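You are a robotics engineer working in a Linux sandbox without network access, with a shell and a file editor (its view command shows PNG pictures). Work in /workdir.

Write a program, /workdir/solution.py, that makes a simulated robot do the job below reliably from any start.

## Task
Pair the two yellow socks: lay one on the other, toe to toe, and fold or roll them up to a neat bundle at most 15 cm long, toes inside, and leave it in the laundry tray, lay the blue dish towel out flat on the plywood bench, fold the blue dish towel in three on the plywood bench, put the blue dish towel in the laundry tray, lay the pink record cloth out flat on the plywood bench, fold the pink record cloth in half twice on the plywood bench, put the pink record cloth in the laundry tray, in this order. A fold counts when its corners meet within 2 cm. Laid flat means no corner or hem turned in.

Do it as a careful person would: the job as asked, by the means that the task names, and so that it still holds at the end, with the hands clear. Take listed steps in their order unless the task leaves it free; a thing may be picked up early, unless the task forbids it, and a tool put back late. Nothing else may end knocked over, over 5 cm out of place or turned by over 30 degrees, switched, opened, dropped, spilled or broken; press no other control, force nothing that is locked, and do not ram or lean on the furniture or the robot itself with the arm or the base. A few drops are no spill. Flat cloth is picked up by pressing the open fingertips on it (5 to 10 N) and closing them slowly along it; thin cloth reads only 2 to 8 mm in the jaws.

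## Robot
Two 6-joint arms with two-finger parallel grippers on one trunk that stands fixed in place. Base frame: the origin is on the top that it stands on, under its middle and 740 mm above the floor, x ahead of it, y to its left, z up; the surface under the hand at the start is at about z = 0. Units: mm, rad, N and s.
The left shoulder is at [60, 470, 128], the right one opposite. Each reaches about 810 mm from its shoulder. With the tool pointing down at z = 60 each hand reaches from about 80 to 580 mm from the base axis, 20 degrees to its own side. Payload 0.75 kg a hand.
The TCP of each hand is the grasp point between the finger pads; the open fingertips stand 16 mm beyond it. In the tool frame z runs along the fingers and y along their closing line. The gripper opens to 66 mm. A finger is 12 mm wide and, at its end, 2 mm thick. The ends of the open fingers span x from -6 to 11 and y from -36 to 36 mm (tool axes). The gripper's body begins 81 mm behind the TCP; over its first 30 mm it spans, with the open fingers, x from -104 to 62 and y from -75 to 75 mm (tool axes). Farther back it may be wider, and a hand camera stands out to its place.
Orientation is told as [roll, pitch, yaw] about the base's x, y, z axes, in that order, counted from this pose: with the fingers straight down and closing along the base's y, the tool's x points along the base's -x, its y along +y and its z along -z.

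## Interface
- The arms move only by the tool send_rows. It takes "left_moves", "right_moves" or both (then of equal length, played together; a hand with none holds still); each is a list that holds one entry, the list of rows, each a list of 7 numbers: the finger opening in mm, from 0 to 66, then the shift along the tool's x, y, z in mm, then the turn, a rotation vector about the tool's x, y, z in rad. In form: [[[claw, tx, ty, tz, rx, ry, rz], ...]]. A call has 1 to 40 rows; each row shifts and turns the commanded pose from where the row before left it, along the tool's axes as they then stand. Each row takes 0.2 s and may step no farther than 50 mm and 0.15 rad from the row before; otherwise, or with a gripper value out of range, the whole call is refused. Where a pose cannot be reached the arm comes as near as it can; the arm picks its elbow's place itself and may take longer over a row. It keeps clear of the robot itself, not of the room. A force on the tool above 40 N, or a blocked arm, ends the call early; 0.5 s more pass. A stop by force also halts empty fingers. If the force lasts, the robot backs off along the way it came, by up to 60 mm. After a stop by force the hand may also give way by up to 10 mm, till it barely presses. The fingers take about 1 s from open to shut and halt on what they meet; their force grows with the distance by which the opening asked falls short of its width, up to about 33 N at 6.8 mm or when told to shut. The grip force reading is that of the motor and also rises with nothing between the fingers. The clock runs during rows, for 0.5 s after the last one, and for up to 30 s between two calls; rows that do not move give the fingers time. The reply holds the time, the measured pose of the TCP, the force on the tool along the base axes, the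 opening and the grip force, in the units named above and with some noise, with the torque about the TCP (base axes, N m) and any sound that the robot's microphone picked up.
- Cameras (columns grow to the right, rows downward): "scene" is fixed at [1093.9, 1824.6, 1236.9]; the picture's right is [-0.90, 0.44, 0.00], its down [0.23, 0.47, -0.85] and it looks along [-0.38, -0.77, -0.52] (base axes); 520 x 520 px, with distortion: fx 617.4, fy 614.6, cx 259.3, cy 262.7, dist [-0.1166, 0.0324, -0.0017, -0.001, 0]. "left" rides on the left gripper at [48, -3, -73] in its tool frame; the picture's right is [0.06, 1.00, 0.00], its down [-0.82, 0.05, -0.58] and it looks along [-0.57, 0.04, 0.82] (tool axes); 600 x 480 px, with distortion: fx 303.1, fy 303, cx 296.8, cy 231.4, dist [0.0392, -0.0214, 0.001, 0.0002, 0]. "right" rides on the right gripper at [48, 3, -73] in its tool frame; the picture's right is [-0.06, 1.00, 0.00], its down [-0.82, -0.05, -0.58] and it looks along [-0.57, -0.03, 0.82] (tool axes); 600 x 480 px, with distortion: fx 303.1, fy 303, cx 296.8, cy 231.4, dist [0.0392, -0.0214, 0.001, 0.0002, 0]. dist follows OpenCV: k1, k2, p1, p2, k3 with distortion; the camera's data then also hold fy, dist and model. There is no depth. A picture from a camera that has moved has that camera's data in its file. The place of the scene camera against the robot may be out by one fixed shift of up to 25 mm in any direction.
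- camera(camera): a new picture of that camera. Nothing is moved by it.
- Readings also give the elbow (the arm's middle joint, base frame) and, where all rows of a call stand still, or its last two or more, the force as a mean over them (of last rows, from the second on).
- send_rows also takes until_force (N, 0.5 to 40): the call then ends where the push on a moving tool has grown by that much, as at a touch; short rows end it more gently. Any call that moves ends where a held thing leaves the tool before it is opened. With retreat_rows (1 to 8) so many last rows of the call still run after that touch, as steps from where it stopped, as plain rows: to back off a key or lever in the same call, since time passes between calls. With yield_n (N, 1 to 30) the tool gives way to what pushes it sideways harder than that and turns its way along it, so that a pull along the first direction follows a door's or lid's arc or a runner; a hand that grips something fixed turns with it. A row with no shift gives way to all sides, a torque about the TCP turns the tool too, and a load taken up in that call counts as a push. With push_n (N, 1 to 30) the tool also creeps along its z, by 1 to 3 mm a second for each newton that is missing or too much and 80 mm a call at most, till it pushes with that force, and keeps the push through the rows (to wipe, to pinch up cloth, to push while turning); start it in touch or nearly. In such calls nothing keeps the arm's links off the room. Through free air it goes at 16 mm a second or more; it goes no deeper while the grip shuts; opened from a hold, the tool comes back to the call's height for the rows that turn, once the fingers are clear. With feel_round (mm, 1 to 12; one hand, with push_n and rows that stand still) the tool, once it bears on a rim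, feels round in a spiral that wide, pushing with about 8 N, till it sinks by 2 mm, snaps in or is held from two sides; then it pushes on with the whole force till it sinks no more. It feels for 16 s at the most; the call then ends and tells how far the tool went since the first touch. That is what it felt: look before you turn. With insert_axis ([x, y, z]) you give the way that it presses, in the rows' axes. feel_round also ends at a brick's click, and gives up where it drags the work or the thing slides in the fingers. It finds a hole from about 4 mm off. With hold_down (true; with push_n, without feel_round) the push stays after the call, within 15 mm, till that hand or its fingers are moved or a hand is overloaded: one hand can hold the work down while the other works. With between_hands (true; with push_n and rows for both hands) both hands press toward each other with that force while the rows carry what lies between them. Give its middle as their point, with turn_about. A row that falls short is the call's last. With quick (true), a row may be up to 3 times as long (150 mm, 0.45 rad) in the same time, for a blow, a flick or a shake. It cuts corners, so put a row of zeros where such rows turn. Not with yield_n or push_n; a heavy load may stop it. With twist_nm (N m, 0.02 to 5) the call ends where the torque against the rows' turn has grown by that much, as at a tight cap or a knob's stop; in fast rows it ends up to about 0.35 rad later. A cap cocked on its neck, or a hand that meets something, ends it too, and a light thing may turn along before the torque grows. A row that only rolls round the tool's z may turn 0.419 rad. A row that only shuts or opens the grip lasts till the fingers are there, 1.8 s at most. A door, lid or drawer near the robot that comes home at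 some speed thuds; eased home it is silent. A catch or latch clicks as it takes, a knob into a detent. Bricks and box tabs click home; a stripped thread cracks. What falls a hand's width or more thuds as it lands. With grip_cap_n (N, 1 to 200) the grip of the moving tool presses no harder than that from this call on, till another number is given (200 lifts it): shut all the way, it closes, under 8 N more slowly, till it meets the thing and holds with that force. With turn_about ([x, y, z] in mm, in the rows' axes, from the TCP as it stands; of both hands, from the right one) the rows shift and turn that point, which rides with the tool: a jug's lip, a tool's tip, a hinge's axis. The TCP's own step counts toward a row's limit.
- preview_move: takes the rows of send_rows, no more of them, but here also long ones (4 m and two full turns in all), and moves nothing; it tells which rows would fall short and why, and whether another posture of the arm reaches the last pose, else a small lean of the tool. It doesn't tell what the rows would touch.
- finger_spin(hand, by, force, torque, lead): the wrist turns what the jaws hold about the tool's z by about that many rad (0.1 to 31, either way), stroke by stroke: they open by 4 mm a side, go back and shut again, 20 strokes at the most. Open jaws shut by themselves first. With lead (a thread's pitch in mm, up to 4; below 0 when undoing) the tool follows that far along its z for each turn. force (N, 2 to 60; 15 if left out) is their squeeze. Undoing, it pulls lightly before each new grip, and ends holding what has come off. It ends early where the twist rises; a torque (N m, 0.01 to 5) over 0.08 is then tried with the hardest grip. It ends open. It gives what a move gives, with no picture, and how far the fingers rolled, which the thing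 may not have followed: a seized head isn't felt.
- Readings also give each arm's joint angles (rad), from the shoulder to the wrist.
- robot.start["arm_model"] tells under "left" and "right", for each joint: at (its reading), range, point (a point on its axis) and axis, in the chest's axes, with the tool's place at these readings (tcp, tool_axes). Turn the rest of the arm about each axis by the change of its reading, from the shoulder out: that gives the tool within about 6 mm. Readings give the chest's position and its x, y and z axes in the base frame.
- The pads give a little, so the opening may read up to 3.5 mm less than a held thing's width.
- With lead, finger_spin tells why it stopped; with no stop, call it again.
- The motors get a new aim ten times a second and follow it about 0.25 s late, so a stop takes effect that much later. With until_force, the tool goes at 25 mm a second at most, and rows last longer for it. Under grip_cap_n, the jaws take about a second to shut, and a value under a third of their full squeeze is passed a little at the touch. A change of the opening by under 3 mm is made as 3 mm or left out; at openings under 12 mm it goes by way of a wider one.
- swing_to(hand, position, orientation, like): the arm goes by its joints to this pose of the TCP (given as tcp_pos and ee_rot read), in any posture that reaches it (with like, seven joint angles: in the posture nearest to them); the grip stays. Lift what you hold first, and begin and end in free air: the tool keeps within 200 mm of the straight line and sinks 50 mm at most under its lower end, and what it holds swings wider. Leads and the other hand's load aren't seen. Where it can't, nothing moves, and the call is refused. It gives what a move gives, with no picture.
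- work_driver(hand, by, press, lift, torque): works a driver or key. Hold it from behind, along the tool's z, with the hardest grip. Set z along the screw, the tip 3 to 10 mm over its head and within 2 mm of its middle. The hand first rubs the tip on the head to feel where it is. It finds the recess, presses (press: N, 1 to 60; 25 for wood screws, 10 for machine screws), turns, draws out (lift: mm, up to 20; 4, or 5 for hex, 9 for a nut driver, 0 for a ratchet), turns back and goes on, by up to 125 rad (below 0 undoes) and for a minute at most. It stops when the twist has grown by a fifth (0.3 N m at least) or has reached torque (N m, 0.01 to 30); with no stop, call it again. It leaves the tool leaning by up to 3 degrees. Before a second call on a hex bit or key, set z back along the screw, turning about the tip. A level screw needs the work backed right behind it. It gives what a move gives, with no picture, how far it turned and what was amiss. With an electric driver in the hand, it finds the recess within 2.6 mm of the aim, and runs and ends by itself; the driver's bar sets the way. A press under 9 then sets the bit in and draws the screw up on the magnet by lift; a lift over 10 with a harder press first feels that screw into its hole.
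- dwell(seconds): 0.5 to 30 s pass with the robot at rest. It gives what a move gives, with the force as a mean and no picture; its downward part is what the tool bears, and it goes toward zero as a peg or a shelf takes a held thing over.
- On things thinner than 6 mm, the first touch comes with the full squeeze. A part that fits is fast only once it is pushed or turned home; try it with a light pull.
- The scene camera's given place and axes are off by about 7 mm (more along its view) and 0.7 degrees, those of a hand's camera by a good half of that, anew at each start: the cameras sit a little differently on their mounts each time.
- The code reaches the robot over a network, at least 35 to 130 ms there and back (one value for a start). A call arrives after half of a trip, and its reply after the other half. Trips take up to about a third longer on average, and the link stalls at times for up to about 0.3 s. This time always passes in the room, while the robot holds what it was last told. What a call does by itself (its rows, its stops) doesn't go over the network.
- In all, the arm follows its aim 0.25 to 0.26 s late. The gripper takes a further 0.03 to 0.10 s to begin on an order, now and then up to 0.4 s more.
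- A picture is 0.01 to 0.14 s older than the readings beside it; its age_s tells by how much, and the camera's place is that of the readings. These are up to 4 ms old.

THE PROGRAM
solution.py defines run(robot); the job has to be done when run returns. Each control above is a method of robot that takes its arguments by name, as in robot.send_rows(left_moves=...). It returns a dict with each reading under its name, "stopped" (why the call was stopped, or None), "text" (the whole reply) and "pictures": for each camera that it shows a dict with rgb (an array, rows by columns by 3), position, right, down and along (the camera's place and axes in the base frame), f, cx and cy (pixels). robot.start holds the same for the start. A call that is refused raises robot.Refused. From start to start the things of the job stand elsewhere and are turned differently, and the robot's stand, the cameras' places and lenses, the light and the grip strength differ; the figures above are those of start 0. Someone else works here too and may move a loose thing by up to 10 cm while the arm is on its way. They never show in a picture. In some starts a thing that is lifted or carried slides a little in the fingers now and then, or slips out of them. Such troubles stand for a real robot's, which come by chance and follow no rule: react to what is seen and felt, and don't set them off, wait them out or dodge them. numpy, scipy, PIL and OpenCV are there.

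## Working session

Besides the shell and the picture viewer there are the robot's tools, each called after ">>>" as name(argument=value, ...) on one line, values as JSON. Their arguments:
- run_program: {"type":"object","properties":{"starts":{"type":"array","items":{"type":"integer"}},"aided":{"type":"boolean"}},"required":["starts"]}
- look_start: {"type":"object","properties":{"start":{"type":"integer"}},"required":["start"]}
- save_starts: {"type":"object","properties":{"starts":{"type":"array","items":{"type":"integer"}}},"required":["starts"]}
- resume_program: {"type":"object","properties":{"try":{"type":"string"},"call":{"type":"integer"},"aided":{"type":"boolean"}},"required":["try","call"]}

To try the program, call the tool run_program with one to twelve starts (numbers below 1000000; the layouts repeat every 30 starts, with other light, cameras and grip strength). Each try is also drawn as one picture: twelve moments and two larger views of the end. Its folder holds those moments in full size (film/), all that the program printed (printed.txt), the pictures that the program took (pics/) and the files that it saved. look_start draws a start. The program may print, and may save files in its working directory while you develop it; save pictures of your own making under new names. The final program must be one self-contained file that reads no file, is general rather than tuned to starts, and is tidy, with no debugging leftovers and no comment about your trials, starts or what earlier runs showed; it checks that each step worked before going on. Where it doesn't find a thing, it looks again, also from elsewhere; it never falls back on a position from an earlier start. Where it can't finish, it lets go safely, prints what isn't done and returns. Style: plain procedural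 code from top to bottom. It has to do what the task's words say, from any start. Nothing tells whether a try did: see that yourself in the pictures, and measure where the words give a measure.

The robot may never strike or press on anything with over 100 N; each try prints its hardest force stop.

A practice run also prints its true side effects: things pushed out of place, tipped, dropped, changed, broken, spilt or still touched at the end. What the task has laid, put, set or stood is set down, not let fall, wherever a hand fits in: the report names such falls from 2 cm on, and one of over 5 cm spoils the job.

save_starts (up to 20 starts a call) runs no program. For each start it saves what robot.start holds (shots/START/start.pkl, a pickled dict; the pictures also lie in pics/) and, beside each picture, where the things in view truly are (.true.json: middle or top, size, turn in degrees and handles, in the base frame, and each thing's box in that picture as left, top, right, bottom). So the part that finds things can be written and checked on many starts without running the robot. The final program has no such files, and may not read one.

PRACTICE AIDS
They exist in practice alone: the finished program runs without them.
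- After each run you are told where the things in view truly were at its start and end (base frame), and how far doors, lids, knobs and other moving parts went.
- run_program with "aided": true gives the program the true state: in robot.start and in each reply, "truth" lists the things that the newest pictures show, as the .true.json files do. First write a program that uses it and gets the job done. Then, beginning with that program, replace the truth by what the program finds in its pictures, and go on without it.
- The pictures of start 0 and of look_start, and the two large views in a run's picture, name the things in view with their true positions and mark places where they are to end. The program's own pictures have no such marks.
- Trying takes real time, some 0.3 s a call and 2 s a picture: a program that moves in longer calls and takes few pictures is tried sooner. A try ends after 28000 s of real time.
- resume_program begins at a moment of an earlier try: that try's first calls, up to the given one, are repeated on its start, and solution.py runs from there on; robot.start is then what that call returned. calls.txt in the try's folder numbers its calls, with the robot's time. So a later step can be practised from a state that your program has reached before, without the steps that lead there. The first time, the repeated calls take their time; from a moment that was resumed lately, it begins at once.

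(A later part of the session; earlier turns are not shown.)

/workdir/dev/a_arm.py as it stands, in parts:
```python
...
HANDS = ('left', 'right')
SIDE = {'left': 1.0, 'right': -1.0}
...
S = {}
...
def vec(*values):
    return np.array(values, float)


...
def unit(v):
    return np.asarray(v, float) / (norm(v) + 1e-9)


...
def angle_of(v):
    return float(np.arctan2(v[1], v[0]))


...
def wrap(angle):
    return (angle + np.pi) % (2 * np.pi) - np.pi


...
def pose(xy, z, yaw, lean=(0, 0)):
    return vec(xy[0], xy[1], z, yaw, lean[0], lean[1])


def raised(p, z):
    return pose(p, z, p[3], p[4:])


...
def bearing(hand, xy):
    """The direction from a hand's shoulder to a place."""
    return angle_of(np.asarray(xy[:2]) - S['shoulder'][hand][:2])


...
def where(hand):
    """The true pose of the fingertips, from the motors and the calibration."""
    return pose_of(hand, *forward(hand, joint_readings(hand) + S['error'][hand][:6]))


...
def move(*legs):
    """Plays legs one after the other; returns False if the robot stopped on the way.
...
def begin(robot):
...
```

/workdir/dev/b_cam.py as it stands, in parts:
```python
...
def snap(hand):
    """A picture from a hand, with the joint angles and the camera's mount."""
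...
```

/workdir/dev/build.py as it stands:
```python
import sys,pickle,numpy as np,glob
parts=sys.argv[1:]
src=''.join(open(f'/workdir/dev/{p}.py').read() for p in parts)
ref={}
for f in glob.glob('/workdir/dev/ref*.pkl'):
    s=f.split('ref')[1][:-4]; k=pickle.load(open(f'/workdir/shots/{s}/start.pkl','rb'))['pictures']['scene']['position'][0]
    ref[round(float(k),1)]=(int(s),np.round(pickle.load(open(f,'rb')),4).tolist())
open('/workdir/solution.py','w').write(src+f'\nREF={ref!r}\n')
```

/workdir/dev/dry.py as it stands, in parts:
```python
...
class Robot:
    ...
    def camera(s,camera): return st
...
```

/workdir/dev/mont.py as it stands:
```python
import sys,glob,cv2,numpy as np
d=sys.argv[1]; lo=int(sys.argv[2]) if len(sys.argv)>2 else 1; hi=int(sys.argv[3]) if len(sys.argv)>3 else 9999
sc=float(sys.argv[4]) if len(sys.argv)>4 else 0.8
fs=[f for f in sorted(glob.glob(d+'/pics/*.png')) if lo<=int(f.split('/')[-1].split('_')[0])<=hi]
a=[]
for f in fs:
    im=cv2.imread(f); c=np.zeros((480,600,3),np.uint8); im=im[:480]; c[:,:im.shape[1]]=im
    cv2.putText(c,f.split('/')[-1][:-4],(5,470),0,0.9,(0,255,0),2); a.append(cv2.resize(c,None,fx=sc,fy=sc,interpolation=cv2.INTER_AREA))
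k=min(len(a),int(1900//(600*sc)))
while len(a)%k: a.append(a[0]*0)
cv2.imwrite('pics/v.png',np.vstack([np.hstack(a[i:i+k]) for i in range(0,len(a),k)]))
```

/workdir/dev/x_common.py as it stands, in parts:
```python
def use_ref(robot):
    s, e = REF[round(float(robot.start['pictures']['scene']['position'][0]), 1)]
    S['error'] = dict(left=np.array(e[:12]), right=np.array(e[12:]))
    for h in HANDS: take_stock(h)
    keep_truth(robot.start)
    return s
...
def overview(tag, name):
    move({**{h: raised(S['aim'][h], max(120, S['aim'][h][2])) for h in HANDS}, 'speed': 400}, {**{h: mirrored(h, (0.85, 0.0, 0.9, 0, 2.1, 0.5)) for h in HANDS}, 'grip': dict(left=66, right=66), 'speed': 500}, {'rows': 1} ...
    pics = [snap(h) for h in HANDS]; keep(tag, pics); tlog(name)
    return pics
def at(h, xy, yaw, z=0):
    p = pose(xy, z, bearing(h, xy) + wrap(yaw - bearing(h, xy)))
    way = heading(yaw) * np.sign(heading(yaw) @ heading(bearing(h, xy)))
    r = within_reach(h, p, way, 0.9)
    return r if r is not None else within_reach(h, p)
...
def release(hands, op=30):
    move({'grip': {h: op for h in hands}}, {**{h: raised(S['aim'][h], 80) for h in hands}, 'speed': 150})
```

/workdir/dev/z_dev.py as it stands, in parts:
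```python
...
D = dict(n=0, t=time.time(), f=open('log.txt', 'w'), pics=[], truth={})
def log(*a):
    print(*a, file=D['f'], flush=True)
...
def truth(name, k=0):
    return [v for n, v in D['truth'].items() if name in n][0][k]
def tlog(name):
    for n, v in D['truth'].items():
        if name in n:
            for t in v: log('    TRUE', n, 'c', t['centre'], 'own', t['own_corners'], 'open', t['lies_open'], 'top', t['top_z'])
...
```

```bash
cd /workdir; for s in 1 5 7 9 10 3; do echo == $s; grep -E '^\[(5|6|7)\]' runs/007_start$s/log.txt | sed 's/ \[[-0-9. ]*\] lag/ lag/g' | cut -c1-220; done; tail -n +14 runs/007_start5/log.txt | sed 's/ \[[-0-9. ]*\] lag/ lag/g'| cut -c1-250;  python3 dev/mont.py runs/007_start5 1 999 0.62
```

```text
== 1
[5] rows=3 t=4.9 real=18  | l [343. 226.   2.] lag[ 6. -3. 10.] Fz=18.5 op=30.4/0.1 | r [ 527. -193.   -0.] lag[ 3. -2.  8.] Fz=10.5 op=30.4/0.0
[6] rows=1 t=10.5 real=62  | l [344. 222.   3.] lag[ 7. -6. 10.] Fz=17.5 op=3.8/10.7 | r [ 532. -198.   -0.] lag[ 8. -7.  9.] Fz=8.9 op=0.0/24.5
[7] rows=11 t=13.3 real=84  | l [336. 229. 399.] lag[-1.  1. -1.] Fz=-7.8 op=3.5/9.1 | r [ 528. -187.  384.] lag[  6.   3. -16.] Fz=-1.8 op=0.0/24.0
== 5
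[5] rows=4 t=5.1 real=20  | l [441. 157.   1.] lag[ 4. -3. 14.] Fz=16.7 op=29.6/0.0 | r [ 480. -190.    0.] lag[ 7.  0. 12.] Fz=13.8 op=30.0/0.2
[6] rows=1 t=10.7 real=88  | l [443. 159.   1.] lag[ 6. -1. 13.] Fz=14.4 op=3.8/6.0 | r [ 486. -198.    1.] lag[12. -8. 13.] Fz=12.2 op=0.0/16.9
[7] rows=13 t=13.9 real=112  | l [442. 157. 391.] lag[ 5. -3. -8.] Fz=-3.4 op=3.4/5.1 | r [ 475. -188.  389.] lag[  1.   3. -10.] Fz=1.6 op=0.0/17.1
== 7
[5] rows=4 t=5.2 real=20  | l [607. 197.  -1.] lag[ 5. -0. 16.] Fz=15.7 op=29.6/0.1 | r [ 531. -187.    1.] lag[ 7.  3. 18.] Fz=18.0 op=29.6/0.1
[6] rows=1 t=6.4 real=29  | l [606. 191.  -1.] lag[ 4. -6. 16.] Fz=15.2 op=2.0/33.1 | r [ 538. -199.    2.] lag[14. -8. 18.] Fz=17.1 op=0.0/25.9
[7] rows=11 t=9.2 real=49  | l [605. 196. 383.] lag[  5.  -2. -17.] Fz=2.1 op=2.0/33.5 | r [ 530. -187.  388.] lag[  7.   4. -12.] Fz=-2.6 op=0.0/25.9
== 9
[5] rows=4 t=5.5 real=22  | l [326. 201.   1.] lag[ 8. -6. 22.] Fz=33.0 op=29.6/0.0 | r [ 528. -190.   -2.] lag[ 5.  1. 19.] Fz=17.7 op=29.5/0.1
[6] rows=1 t=7.5 real=39  | l [327. 197.   2.] lag[ 8. -9. 22.] Fz=34.0 op=2.4/20.1 | r [ 535. -201.   -2.] lag[11. -9. 19.] Fz=15.0 op=0.0/16.6
[7] rows=12 t=10.9 real=62  | l [319. 206. 397.] lag[ 1. -1. -3.] Fz=6.1 op=2.3/19.8 | r [ 527. -187.  388.] lag[  3.   4. -11.] Fz=7.8 op=0.0/15.4
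== 10
[5] rows=4 t=5.4 real=16  | l [547. 217.  -4.] lag[ 5. -0.  9.] Fz=14.3 op=29.6/0.1 | r [ 535. -222.    4.] lag[10. -1. 16.] Fz=18.4 op=30.4/0.2
[6] rows=1 t=11.0 real=52  | l [544. 209.  -4.] lag[ 1. -8.  9.] Fz=11.8 op=3.4/24.5 | r [ 539. -226.    4.] lag[13. -5. 17.] Fz=15.8 op=2.1/4.0
[7] rows=12 t=13.0 real=67 stopped in row 4 (right hand): the held thing left the tool; the commanded pose is now the measured one stopped in row 4 (right hand): the held thing left the tool; the commanded pose is now th
== 3
[5] rows=4 t=5.3 real=18  | l [489. 157.  -4.] lag[ 3. -1. 12.] Fz=12.7 op=29.8/0.1 | r [ 526. -186.   -2.] lag[ 2.  4. 15.] Fz=12.9 op=29.4/0.0
[6] rows=1 t=10.9 real=53  | l [490. 157.  -4.] lag[ 5. -1. 12.] Fz=12.4 op=4.2/7.1 | r [ 529. -192.   -2.] lag[ 6. -2. 14.] Fz=10.9 op=0.0/21.8
[7] rows=12 t=14.1 real=79  | l [490. 156. 389.] lag[  5.  -3. -10.] Fz=4.0 op=4.0/6.6 | r [ 528. -191.  392.] lag[ 4. -1. -8.] Fz=8.6 op=0.0/21.8
[12] cam left
[13] cam right
    TRUE blue dish towel c [527.0, -302.0, 23.0] own [[500.0, -448.0, 1.0], [460.0, -336.0, 1.0], [463.0, -175.0, 1.0], [491.0, -316.0, 41.0]] open 0.21 top 69.0
[14] rows=8 t=31.2 real=175  | l [ 472. -186.   26.] lag[ 2.  1. -3.] Fz=1.9 op=29.6/0.1 | r [ 503. -305.   40.] lag[-1.  5. 10.] Fz=2.1 op=29.6/0.1
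[15] rows=4 t=32.6 real=182  | l [ 475. -192.    6.] lag[ 5. -4. 18.] Fz=11.1 op=29.6/0.1 | r [ 507. -304.    3.] lag[ 2.  6. 15.] Fz=7.8 op=29.6/0.1
[16] rows=1 t=38.1 real=208  | l [ 482. -188.    6.] lag[12.  0. 18.] Fz=10.3 op=2.3/22.0 | r [ 509. -309.    3.] lag[ 4.  2. 14.] Fz=8.0 op=0.4/1.9
[17] rows=17 t=42.2 real=223  | l [602. 160. 395.] lag[ 3.  2. -5.] Fz=3.1 op=1.5/22.3 | r [ 596. -111.  415.] lag[ -4. -14.  15.] Fz=-4.9 op=0.0/0.0
    TRUE blue dish towel c [618.0, 133.0, 158.0] own [[543.0, 73.0, 1.0], [675.0, 217.0, 29.0], [600.0, 174.0, 388.0], [563.0, 130.0, 150.0]] open 0.12 top 393.0
[18] rows=20 t=47.6 real=246 stopped in row 20 (left hand): the held thing left the tool; the commanded pose is now the measured one stopped in row 20 (left hand): the held thing left the tool; the commanded pose is now the measured one | l [203. 160
[19] rows=4 t=49.5 real=252  | l [202. 160.  73.] lag[-1.  1. -7.] Fz=-3.5 op=30.0/0.0 | r [ 211. -101.   73.] lag[-0. -3. -7.] Fz=-3.3 op=30.0/0.0
[20] rows=6 t=51.2 real=254  | l [272. 228. 402.] lag[0. 2. 1.] Fz=-7.5 op=66.1/0.0 | r [ 271. -231.  400.] lag[-1. -5. -0.] Fz=-7.2 op=66.1/0.1
[21] cam left
[22] cam right
    TRUE blue dish towel c [435.0, 162.0, 12.0] own [[529.0, 81.0, 18.0], [567.0, 255.0, 6.0], [198.0, 181.0, 5.0], [449.0, 77.0, 4.0]] open 0.36 top 48.0
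[23] rows=7 t=53.5 real=259  | l [214. 179.  35.] lag[ 3. -0.  6.] Fz=2.2 op=29.6/0.1 | r [447.  93.  29.] lag[ 1.  2. -0.] Fz=1.0 op=29.6/0.1
[24] rows=4 t=54.9 real=263 stopped in row 4 (left hand): the force on the tool passed its limit at 40 N (the readings are from after the stop); the commanded pose is now the measured one stops so far: 1, the hardest at 40 N stopped in row 4 (left ha
[25] rows=1 t=56.3 real=267  stops so far: 1, the hardest at 40 N | l [215. 178.   1.] lag[ 0. -0.  0.] Fz=2.8 op=13.3/22.0 | r [449.  95.   7.] lag[ 0. -0.  0.] Fz=-0.7 op=0.0/17.5
[26] rows=22 t=61.4 real=285  stops so far: 1, the hardest at 40 N | l [599. 159. 393.] lag[-1.  1. -5.] Fz=-6.0 op=13.3/22.5 | r [ 597. -108.  410.] lag[ -3. -10.  10.] Fz=-5.7 op=0.0/17.0
    TRUE blue dish towel c [644.0, 139.0, 198.0] own [[604.0, 44.0, 1.0], [724.0, 194.0, 75.0], [586.0, 158.0, 384.0], [581.0, 138.0, 199.0]] open 0.1 top 416.0
[27] rows=20 t=66.1 real=305  stops so far: 1, the hardest at 40 N | l [200. 160.   1.] lag[ 0.  2. -5.] Fz=-2.6 op=12.9/22.1 | r [202. -98.   4.] lag[ 1. -1. -2.] Fz=-2.7 op=0.0/17.3
[28] rows=4 t=68.2 real=311  stops so far: 1, the hardest at 40 N | l [199. 161.  72.] lag[-0.  4. -8.] Fz=-3.5 op=30.0/0.1 | r [203. -99.  76.] lag[ 2. -2. -4.] Fz=-3.6 op=30.0/0.0
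[29] rows=6 t=70.0 real=313  stops so far: 1, the hardest at 40 N | l [272. 230. 400.] lag[-1.  3. -0.] Fz=-7.3 op=66.1/0.0 | r [ 266. -231.  407.] lag[-7. -5.  6.] Fz=-6.7 op=66.1/0.0
[30] cam left
[31] cam right
    TRUE blue dish towel c [407.0, 137.0, 15.0] own [[533.0, 59.0, 6.0], [456.0, 206.0, 1.0], [184.0, 162.0, 6.0], [435.0, 67.0, 3.0]] open 0.27 top 51.0
```

View /workdir/pics/v.png

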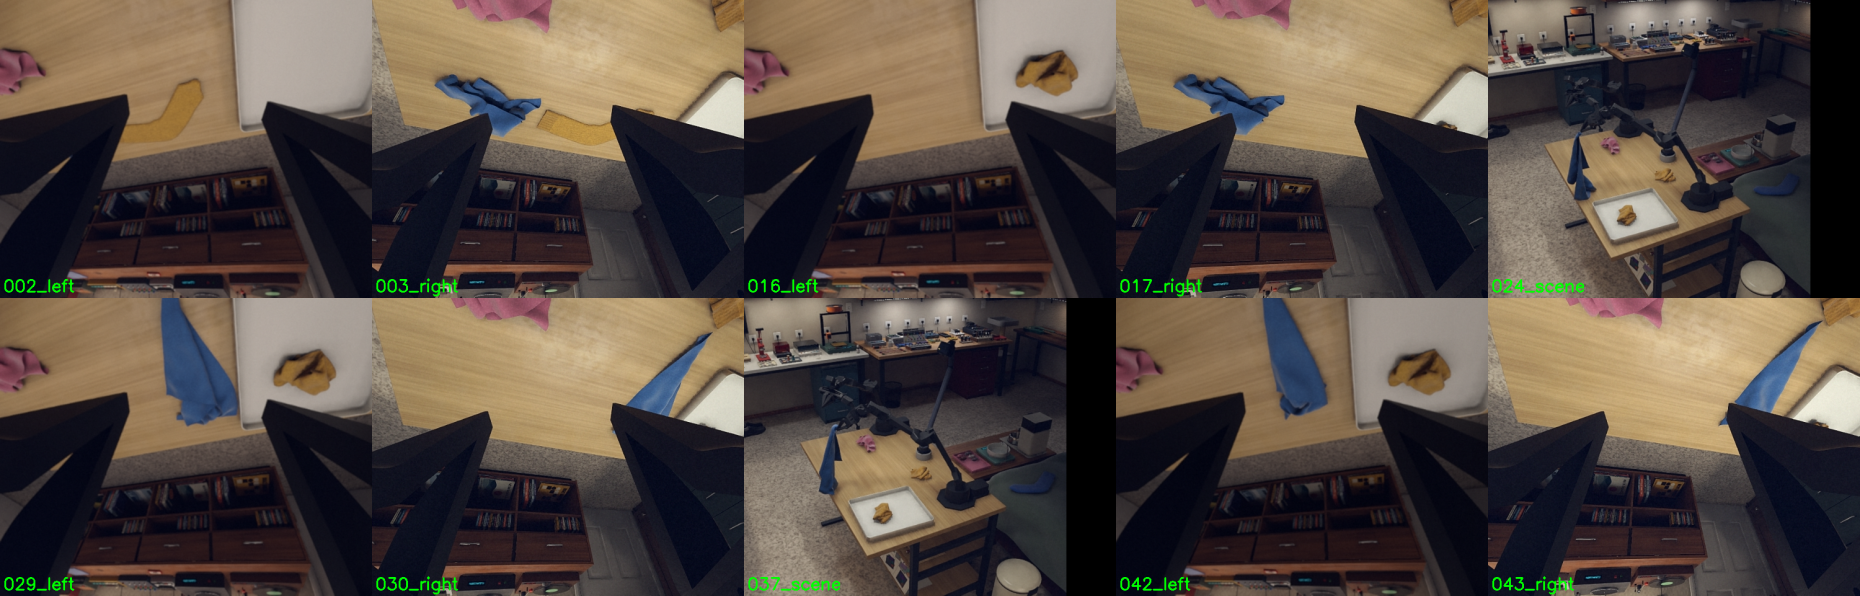

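```bash
cd /workdir; cat >> dev/x_common.py <<'E'
import traceback
def run(robot):
    try: main(robot)
    except Exception: log(traceback.format_exc()); print('crashed, see log')
def corners(name): return np.array(truth(name)['own_corners'])
def xy(t): return vec(*t[:2])
def pinch2(T, op=60, depth=10, rows=6, push=None, cap=None):
    move({**{h: raised(p, 90) for h, p in T.items()}, 'grip': {h: op for h in T}, 'speed': 450}, {**{h: raised(p, 20) for h, p in T.items()}, 'speed': 300})
    A = {h: p - np.r_[(where(h) - raised(p, 20))[:2], 0, 0, 0, 0] for h, p in T.items()}
    move({**{h: raised(p, -depth) for h, p in A.items()}, 'speed': 100}, {'rows': 1})
    t = S['last']['time_s']; p0 = {h: where(h)[:3] for h in T}; f = {h: S['last'][h + '_contact_force'][2] for h in T}
    move({'grip': {h: 0 for h in T}, 'rows': rows})
    info = {h: f"err={(p0[h][:2]-T[h][:2]).round(0)} z={p0[h][2]:.0f} F={f[h]} slide={(where(h)[:2]-p0[h][:2]).round(0)} op={S['last'][h+'_opening']}/{S['last'][h+'_gripper_force']} dt={S['last']['time_s']-t:.1f}" for h in T}
    good = move({**{h: raised(p, 60) for h, p in T.items()}, 'speed': 100})
    for h in T: info[h] += f" -> {S['last'][h+'_opening']}/{S['last'][h+'_gripper_force']} {'' if good else 'STOP'}"
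    return info
E
cat > dev/x2.py <<'E'

def main(robot):
    begin(robot); s = use_ref(robot)
    k = [1, 5, 7, 9, 10, 3].index(s)
    flat = max(D['truth']['yellow sock'], key=lambda t: t['lies_open'])
    P = np.array([flat['own_corners'][0][:2], np.mean(flat['own_corners'][2:], 0)[:2]]); p = P[P[:, 1].argmax()]; p = p + 25 * unit(xy(flat['neck']) - p)
    log('RES sock', pinch2({'left': at('left', p, bearing('left', p))}, op=50))
    move({'left': pose((470, 450), 300, 0)}, {'left': pose((470, 450), 60, 0)}, {'grip': dict(left=66)}, {'left': pose((350, 300), 300, -0.5)})
    V = [(60, 20, 0, 10, 6), (60, 25, 1.57, 10, 6), (45, 15, 0, 6, 6), (60, 35, 0, 10, 1), (45, 20, 1.57, 6, 1), (66, 35, 0, 6, 10)]
    for n in range(6):
        op, inset, turn, depth, rows = V[(k + n) % 6]
        A = corners('blue')[2, :2]; d = unit(xy(truth('blue')['centre']) - A); A = A + inset * d
        yaw = angle_of(d) + 1.57 + turn; yaw = bearing('right', A) + wrap(2 * (yaw - bearing('right', A))) / 2
        i = pinch2({'right': at('right', A, yaw)}, op, depth, rows); snap('right')
        good = corners('blue')[2, 2] > 25
        log('RES heap', V[(k + n) % 6], good, i)
        if good: break
        release(['right'], 60)
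    move({'right': pose((560, -260), 480, 0.8)}, {'right': pose((560, -200), 440, 0.8)}, {'right': pose((380, 20), 120, 0.8)}, {'right': pose((290, 130), 10, 0.8)})
    release(['right'])
    overview('dragged', 'blue')
    for it in range(3):
        C = corners('blue')[:, :2]; mid = xy(truth('blue')['centre'])
        ids = sorted([2, 3], key=lambda i: -C[i][1]); T = {}
        op, inset, turn, depth, rows = V[(k + it) % 6]
        for h, i in zip(HANDS, ids):
            d = unit(mid - C[i]); p = C[i] + inset * d
            yaw = angle_of(d) + 1.57 + turn; T[h] = at(h, p, bearing(h, p) + wrap(2 * (yaw - bearing(h, p))) / 2)
        info = pinch2(T, op, depth, rows); snap('left'); snap('right')
        good = corners('blue')[ids, 2] > 25
        log('RES two', V[(k + it) % 6], good, info)
        if good.all():
            w = 138 - inset * 0.8; Y = {h: -0.6 * SIDE[h] for h in HANDS}
            move({h: pose((480, 20 + SIDE[h] * w), 410, Y[h]) for h in HANDS}, {h: pose((570, 20 + SIDE[h] * w), 400, Y[h]) for h in HANDS})
            robot.camera(camera='scene'); tlog('blue')
            move({h: pose((550, 20 + SIDE[h] * w), 300, Y[h]) for h in HANDS}, {h: pose((300, 20 + SIDE[h] * w), 50, Y[h]) for h in HANDS}, {h: pose((200, 20 + SIDE[h] * w), 12, Y[h]) for h in HANDS})
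        else: move({h: raised(T[h], 12) for h in HANDS})
        release(HANDS, 50)
        overview('laid', 'blue')
E
python3 dev/build.py a_arm b_cam z_dev x_common x2; python3 dev/dry.py 1 2>&1 | tail -4; tail -3 /tmp/dry/log.txt | cut -c1-200
```

```text
crashed, see log
                      ~^^^
TypeError: 'NoneType' object is not subscriptable
```

>>> run_program(starts=[1,5,7,9,10,3], aided=true)

```text
start 1: the program ran to its end; ended at 88 s after 48 calls; force stops 0; side effects: none; picture: runs/008_start1/film.png
truly, at the start (base frame, mm): wash tray top [484.0, 447.0, 4.0], turned 89.0 degrees; yellow sock middle [315.0, 64.0, 3.0], its own corners (two of the hem, then the upper outer ends) [[381.0, -108.0, 6.0], [232.0, 45.0, 2.0], [302.0, 258.0, 2.0], [372.0, 230.0, 6.0]], the middle of its top edge [330.0, 37.0, 2.0], 100% lying open; yellow sock middle [182.0, 188.0, 14.0], its own corners (two of the hem, then the upper outer ends) [[134.0, 213.0, 8.0], [235.0, 166.0, 1.0], [249.0, 213.0, 2.0], [240.0, 151.0, 13.0]], the middle of its top edge [151.0, 176.0, 22.0], 38% lying open; blue dish towel middle [578.0, -303.0, 24.0], its own corners [[550.0, -447.0, 1.0], [510.0, -336.0, 1.0], [518.0, -180.0, 1.0], [544.0, -315.0, 45.0]], 21% lying open; plywood bench top [310.0, 50.0, 0.0], turned 90.0 degrees; pink record cloth middle [273.0, -266.0, 16.0], its own corners [[313.0, -353.0, 1.0], [290.0, -291.0, 1.0], [306.0, -155.0, 1.0], [298.0, -281.0, 20.0]], 26% lying open; laundry tray middle [484.0, 447.0, 18.0], turned 89.0 degrees
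truly, at the end (base frame, mm): wash tray top [484.0, 447.0, 4.0], turned 89.0 degrees; yellow sock middle [491.0, 427.0, 15.0], its own corners (two of the hem, then the upper outer ends) [[486.0, 333.0, 10.0], [462.0, 448.0, 5.0], [432.0, 504.0, 7.0], [486.0, 478.0, 11.0]], the middle of its top edge [539.0, 429.0, 17.0], 49% lying open; yellow sock middle [182.0, 188.0, 14.0], its own corners (two of the hem, then the upper outer ends) [[134.0, 213.0, 8.0], [235.0, 166.0, 1.0], [249.0, 213.0, 2.0], [240.0, 151.0, 13.0]], the middle of its top edge [151.0, 176.0, 22.0], 38% lying open; blue dish towel middle [399.0, 34.0, 12.0], its own corners [[492.0, -146.0, 1.0], [473.0, -64.0, 1.0], [330.0, 197.0, 7.0], [275.0, 9.0, 8.0]], 37% lying open; plywood bench top [310.0, 50.0, 0.0], turned 90.0 degrees; pink record cloth middle [273.0, -266.0, 16.0], its own corners [[313.0, -353.0, 1.0], [290.0, -291.0, 1.0], [306.0, -155.0, 1.0], [298.0, -281.0, 20.0]], 26% lying open; laundry tray middle [484.0, 447.0, 18.0], turned 89.0 degrees

start 5: the program ran to its end; ended at 77 s after 48 calls; force stops 0; side effects: none; picture: runs/008_start5/film.png
truly, at the start (base frame, mm): wash tray top [443.0, 432.0, 4.0], turned 87.0 degrees; yellow sock middle [524.0, 21.0, 3.0], its own corners (two of the hem, then the upper outer ends) [[427.0, 178.0, 6.0], [602.0, 54.0, 2.0], [572.0, -168.0, 3.0], [498.0, -154.0, 6.0]], the middle of its top edge [505.0, 44.0, 2.0], 100% lying open; yellow sock middle [117.0, 182.0, 14.0], its own corners (two of the hem, then the upper outer ends) [[78.0, 221.0, 8.0], [160.0, 144.0, 1.0], [188.0, 186.0, 2.0], [160.0, 129.0, 13.0]], the middle of its top edge [83.0, 180.0, 22.0], 37% lying open; blue dish towel middle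 [528.0, -303.0, 24.0], its own corners [[500.0, -447.0, 1.0], [460.0, -336.0, 1.0], [468.0, -180.0, 1.0], [494.0, -315.0, 45.0]], 21% lying open; plywood bench top [260.0, 50.0, 0.0], turned 90.0 degrees; pink record cloth middle [261.0, -319.0, 17.0], its own corners [[316.0, -392.0, 1.0], [273.0, -332.0, 1.0], [293.0, -203.0, 1.0], [304.0, -331.0, 21.0]], 26% lying open; laundry tray middle [443.0, 432.0, 18.0], turned 87.0 degrees
truly, at the end (base frame, mm): wash tray top [443.0, 432.0, 4.0], turned 87.0 degrees; yellow sock middle [491.0, 417.0, 17.0], its own corners (two of the hem, then the upper outer ends) [[454.0, 444.0, 30.0], [548.0, 442.0, 6.0], [506.0, 334.0, 6.0], [445.0, 335.0, 11.0]], the middle of its top edge [467.0, 402.0, 16.0], 42% lying open; yellow sock middle [117.0, 182.0, 14.0], its own corners (two of the hem, then the upper outer ends) [[78.0, 221.0, 8.0], [160.0, 144.0, 1.0], [188.0, 186.0, 2.0], [160.0, 129.0, 13.0]], the middle of its top edge [83.0, 180.0, 22.0], 37% lying open; blue dish towel middle [387.0, -32.0, 10.0], its own corners [[481.0, -214.0, 1.0], [518.0, -93.0, 1.0], [349.0, 148.0, 1.0], [271.0, -64.0, 4.0]], 44% lying open; plywood bench top [260.0, 50.0, 0.0], turned 90.0 degrees; pink record cloth middle [261.0, -319.0, 17.0], its own corners [[316.0, -392.0, 1.0], [273.0, -332.0, 1.0], [293.0, -203.0, 1.0], [304.0, -331.0, 21.0]], 26% lying open

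start 7: the program ran to its end; ended at 68 s after 35 calls; force stops 0; side effects: wash dish is still touched; picture: runs/008_start7/film.png
truly, at the start (base frame, mm): wash tray top [501.0, 439.0, 4.0], turned 95.0 degrees; yellow sock middle [525.0, 51.0, 3.0], its own corners (two of the hem, then the upper outer ends) [[610.0, 216.0, 6.0], [445.0, 77.0, 2.0], [493.0, -142.0, 3.0], [566.0, -121.0, 6.0]], the middle of its top edge [543.0, 75.0, 2.0], 100% lying open; yellow sock middle [211.0, 156.0, 14.0], its own corners (two of the hem, then the upper outer ends) [[163.0, 184.0, 7.0], [262.0, 130.0, 1.0], [279.0, 177.0, 2.0], [266.0, 115.0, 13.0]], the middle of its top edge [179.0, 146.0, 22.0], 38% lying open; blue dish towel middle [578.0, -303.0, 24.0], its own corners [[550.0, -447.0, 1.0], [510.0, -336.0, 1.0], [518.0, -180.0, 1.0], [544.0, -315.0, 45.0]], 21% lying open; plywood bench top [310.0, 50.0, 0.0], turned 90.0 degrees; pink record cloth middle [358.0, -278.0, 14.0], its own corners [[409.0, -364.0, 1.0], [386.0, -307.0, 1.0], [420.0, -170.0, 1.0], [344.0, -284.0, 41.0]], 31% lying open; laundry tray middle [501.0, 439.0, 18.0], turned 95.0 degrees
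truly, at the end (base frame, mm): yellow sock middle [457.0, 438.0, 17.0], its own corners (two of the hem, then the upper outer ends) [[476.0, 427.0, 32.0], [430.0, 507.0, 40.0], [448.0, 358.0, 8.0], [514.0, 383.0, 13.0]], the middle of its top edge [450.0, 453.0, 10.0], 39% lying open; yellow sock middle [211.0, 156.0, 14.0], its own corners (two of the hem, then the upper outer ends) [[163.0, 184.0, 7.0], [262.0, 130.0, 1.0], [279.0, 177.0, 2.0], [266.0, 115.0, 13.0]], the middle of its top edge [179.0, 146.0, 22.0], 38% lying open; blue dish towel middle [566.0, -41.0, 389.0], its own corners [[624.0, -85.0, 261.0], [562.0, -49.0, 340.0], [539.0, 74.0, 391.0], [562.0, -65.0, 418.0]], 12% lying open; plywood bench top [310.0, 50.0, 0.0], turned 90.0 degrees; pink record cloth middle [358.0, -278.0, 14.0], its own corners [[409.0, -364.0, 1.0], [386.0, -307.0, 1.0], [420.0, -170.0, 1.0], [344.0, -284.0, 41.0]], 31% lying open
crashed, see log

start 9: the program ran to its end; ended at 97 s after 52 calls; force stops 0; side effects: none; picture: runs/008_start9/film.png
truly, at the start (base frame, mm): wash tray top [444.0, 451.0, 4.0], turned 97.0 degrees; yellow sock middle [315.0, 40.0, 3.0], its own corners (two of the hem, then the upper outer ends) [[404.0, -123.0, 6.0], [235.0, 13.0, 2.0], [280.0, 232.0, 2.0], [353.0, 213.0, 6.0]], the middle of its top edge [333.0, 16.0, 2.0], 100% lying open; yellow sock middle [212.0, 234.0, 14.0], its own corners (two of the hem, then the upper outer ends) [[172.0, 271.0, 8.0], [256.0, 197.0, 1.0], [283.0, 239.0, 2.0], [257.0, 182.0, 13.0]], the middle of its top edge [178.0, 231.0, 22.0], 38% lying open; blue dish towel middle [578.0, -303.0, 24.0], its own corners [[550.0, -447.0, 1.0], [510.0, -336.0, 1.0],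 [518.0, -180.0, 1.0], [544.0, -315.0, 45.0]], 21% lying open; plywood bench top [310.0, 50.0, 0.0], turned 90.0 degrees; pink record cloth middle [341.0, -262.0, 16.0], its own corners [[390.0, -341.0, 1.0], [353.0, -278.0, 1.0], [363.0, -149.0, 1.0], [358.0, -271.0, 32.0]], 26% lying open; laundry tray middle [444.0, 451.0, 18.0], turned 97.0 degrees; teal mailer left inner wall middle [300.0, -428.0, -168.0], turned to 0.0 degrees (shut 90.0, open 0.0); teal mailer left front ear middle [381.0, -353.0, -168.0], turned to -0.0 degrees (shut 90.0, open 0.0); teal mailer left wall top middle [300.0, -396.0, -168.0], turned to 0.0 degrees (shut 90.0, open 0.0); teal mailer left outer wall middle [300.0, -363.0, -168.0], turned to -0.0 degrees (shut 90.0, open 0.0); teal mailer left back ear middle [219.0, -353.0, -168.0], turned to 0.0 degrees (shut 90.0, open 0.0); teal mailer front wall middle [382.0, -250.0, -168.0], turned to 0.0 degrees (shut 90.0, open 0.0); teal mailer middle [300.0, -250.0, -168.0], turned 90.0 degrees
truly, at the end (base frame, mm): wash tray top [444.0, 451.0, 4.0], turned 97.0 degrees; yellow sock middle [516.0, 442.0, 13.0], its own corners (two of the hem, then the upper outer ends) [[506.0, 344.0, 10.0], [505.0, 478.0, 5.0], [424.0, 502.0, 6.0], [471.0, 485.0, 5.0]], the middle of its top edge [585.0, 450.0, 17.0], 57% lying open; yellow sock middle [212.0, 234.0, 14.0], its own corners (two of the hem, then the upper outer ends) [[172.0, 271.0, 8.0], [256.0, 197.0, 1.0], [283.0, 239.0, 2.0], [257.0, 181.0, 13.0]], the middle of its top edge [178.0, 231.0, 22.0], 38% lying open; blue dish towel middle [343.0, 26.0, 10.0], its own corners [[521.0, -55.0, 1.0], [516.0, 104.0, 2.0], [189.0, 105.0, 13.0], [198.0, -39.0, 7.0]], 54% lying open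; plywood bench top [310.0, 50.0, 0.0], turned 90.0 degrees; pink record cloth middle [341.0, -262.0, 16.0], its own corners [[390.0, -341.0, 1.0], [353.0, -278.0, 1.0], [363.0, -149.0, 1.0], [358.0, -271.0, 32.0]], 26% lying open
truly, parts that move: teal mailer left inner wall turns from 90 (shut) to 0 (open) degrees: 0 at the start, 0 to 0 on the way, 0 at the end; teal mailer left front ear turns from 90 (shut) to 0 (open) degrees: -0 at the start, -0 to -0 on the way, -0 at the end; teal mailer left wall top turns from 90 (shut) to 0 (open) degrees: 0 at the start, 0 to 0 on the way, 0 at the end; teal mailer left outer wall turns from 90 (shut) to 0 (open) degrees: -0 at the start, -0 to -0 on the way, -0 at the end; teal mailer left back ear turns from 90 (shut) to 0 (open) degrees: 0 at the start, 0 to 0 on the way, 0 at the end; teal mailer front wall turns from 90 (shut) to 0 (open) degrees: 0 at the start, 0 to 0 on the way, 0 at the end; teal mailer right outer wall turns from 90 (shut) to 0 (open) degrees: -0 at the start, -0 to -0 on the way, -0 at the end; teal mailer right front ear turns from 90 (shut) to 0 (open) degrees: -0 at the start, -0 to -0 on the way, -0 at the end

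start 10: the program ran to its end; ended at 78 s after 48 calls; force stops 0; side effects: none; picture: runs/008_start10/film.png
truly, at the start (base frame, mm): wash tray top [456.0, 435.0, 4.0], turned 86.0 degrees; yellow sock middle [525.0, 50.0, 3.0], its own corners (two of the hem, then the upper outer ends) [[597.0, -121.0, 6.0], [443.0, 30.0, 2.0], [507.0, 245.0, 3.0], [578.0, 218.0, 6.0]], the middle of its top edge [540.0, 25.0, 2.0], 100% lying open; yellow sock middle [237.0, 147.0, 14.0], its own corners (two of the hem, then the upper outer ends) [[184.0, 162.0, 8.0], [293.0, 135.0, 1.0], [298.0, 185.0, 2.0], [301.0, 122.0, 13.0]], the middle of its top edge [209.0, 130.0, 22.0], 38% lying open; blue dish towel middle [583.0, -313.0, 23.0], its own corners [[538.0, -447.0, 11.0], [513.0, -333.0, 1.0], [519.0, -211.0, 1.0], [560.0, -325.0, 29.0]], 22% lying open; plywood bench top [310.0, 50.0, 0.0], turned 90.0 degrees; pink record cloth middle [363.0, -304.0, 16.0], its own corners [[433.0, -381.0, 1.0], [389.0, -321.0, 1.0], [408.0, -197.0, 1.0], [407.0, -308.0, 18.0]], 29% lying open; laundry tray middle [456.0, 435.0, 18.0], turned 86.0 degrees
truly, at the end (base frame, mm): wash tray top [456.0, 435.0, 4.0], turned 86.0 degrees; yellow sock middle [495.0, 433.0, 20.0], its own corners (two of the hem, then the upper outer ends) [[463.0, 402.0, 13.0], [484.0, 447.0, 24.0], [449.0, 488.0, 6.0], [505.0, 468.0, 23.0]], the middle of its top edge [543.0, 414.0, 5.0], 37% lying open; yellow sock middle [255.0, 130.0, 9.0], its own corners (two of the hem, then the upper outer ends) [[185.0, 162.0, 9.0], [323.0, 111.0, 1.0], [318.0, 168.0, 2.0], [317.0, 115.0, 8.0]], the middle of its top edge [229.0, 105.0, 6.0], 46% lying open; blue dish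 towel middle [428.0, 14.0, 13.0], its own corners [[580.0, -139.0, 6.0], [504.0, -54.0, 2.0], [322.0, 77.0, 18.0], [453.0, 127.0, 1.0]], 37% lying open; plywood bench top [310.0, 50.0, 0.0], turned 90.0 degrees; pink record cloth middle [363.0, -304.0, 16.0], its own corners [[433.0, -381.0, 1.0], [389.0, -321.0, 1.0], [408.0, -197.0, 1.0], [407.0, -308.0, 18.0]], 29% lying open

start 3: the program ran to its end; ended at 73 s after 44 calls; force stops 0; side effects: none; picture: runs/008_start3/film.png
truly, at the start (base frame, mm): wash tray top [482.0, 432.0, 4.0], turned 89.0 degrees; yellow sock middle [574.0, 20.0, 3.0], its own corners (two of the hem, then the upper outer ends) [[475.0, 176.0, 6.0], [652.0, 54.0, 2.0], [625.0, -168.0, 3.0], [550.0, -154.0, 6.0]], the middle of its top edge [554.0, 43.0, 2.0], 100% lying open; yellow sock middle [196.0, 193.0, 14.0], its own corners (two of the hem, then the upper outer ends) [[148.0, 222.0, 7.0], [247.0, 167.0, 1.0], [264.0, 214.0, 2.0], [251.0, 152.0, 13.0]], the middle of its top edge [164.0, 183.0, 22.0], 38% lying open; blue dish towel middle [578.0, -303.0, 24.0], its own corners [[550.0, -447.0, 1.0], [510.0, -336.0, 1.0], [518.0, -180.0, 1.0], [544.0, -315.0, 45.0]], 21% lying open; plywood bench top [310.0, 50.0, 0.0], turned 90.0 degrees; pink record cloth middle [342.0, -282.0, 15.0], its own corners [[399.0, -364.0, 1.0], [377.0, -295.0, 1.0], [386.0, -165.0, 1.0], [351.0, -285.0, 37.0]], 32% lying open; laundry tray middle [482.0, 432.0, 18.0], turned 89.0 degrees
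truly, at the end (base frame, mm): wash tray top [482.0, 432.0, 4.0], turned 89.0 degrees; yellow sock middle [486.0, 430.0, 23.0], its own corners (two of the hem, then the upper outer ends) [[450.0, 446.0, 46.0], [537.0, 446.0, 7.0], [499.0, 377.0, 6.0], [442.0, 398.0, 11.0]], the middle of its top edge [463.0, 401.0, 21.0], 26% lying open; yellow sock middle [196.0, 193.0, 14.0], its own corners (two of the hem, then the upper outer ends) [[148.0, 222.0, 7.0], [247.0, 167.0, 1.0], [264.0, 214.0, 2.0], [251.0, 152.0, 13.0]], the middle of its top edge [164.0, 183.0, 22.0], 38% lying open; blue dish towel middle [393.0, -8.0, 10.0], its own corners [[554.0, -151.0, 1.0], [475.0, -29.0, 1.0], [234.0, 120.0, 4.0], [292.0, -19.0, 3.0]], 34% lying open; plywood bench top [310.0, 50.0, 0.0], turned 90.0 degrees; pink record cloth middle [342.0, -282.0, 15.0], its own corners [[399.0, -364.0, 1.0], [377.0, -295.0, 1.0], [386.0, -165.0, 1.0], [351.0, -285.0, 37.0]], 32% lying open; laundry tray middle [482.0, 432.0, 18.0], turned 89.0 degrees
truly, parts that move: teal mailer left inner wall turns from 90 (shut) to 0 (open) degrees: 0 at the start, 0 to 0 on the way, 0 at the end
crashed, see log
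```

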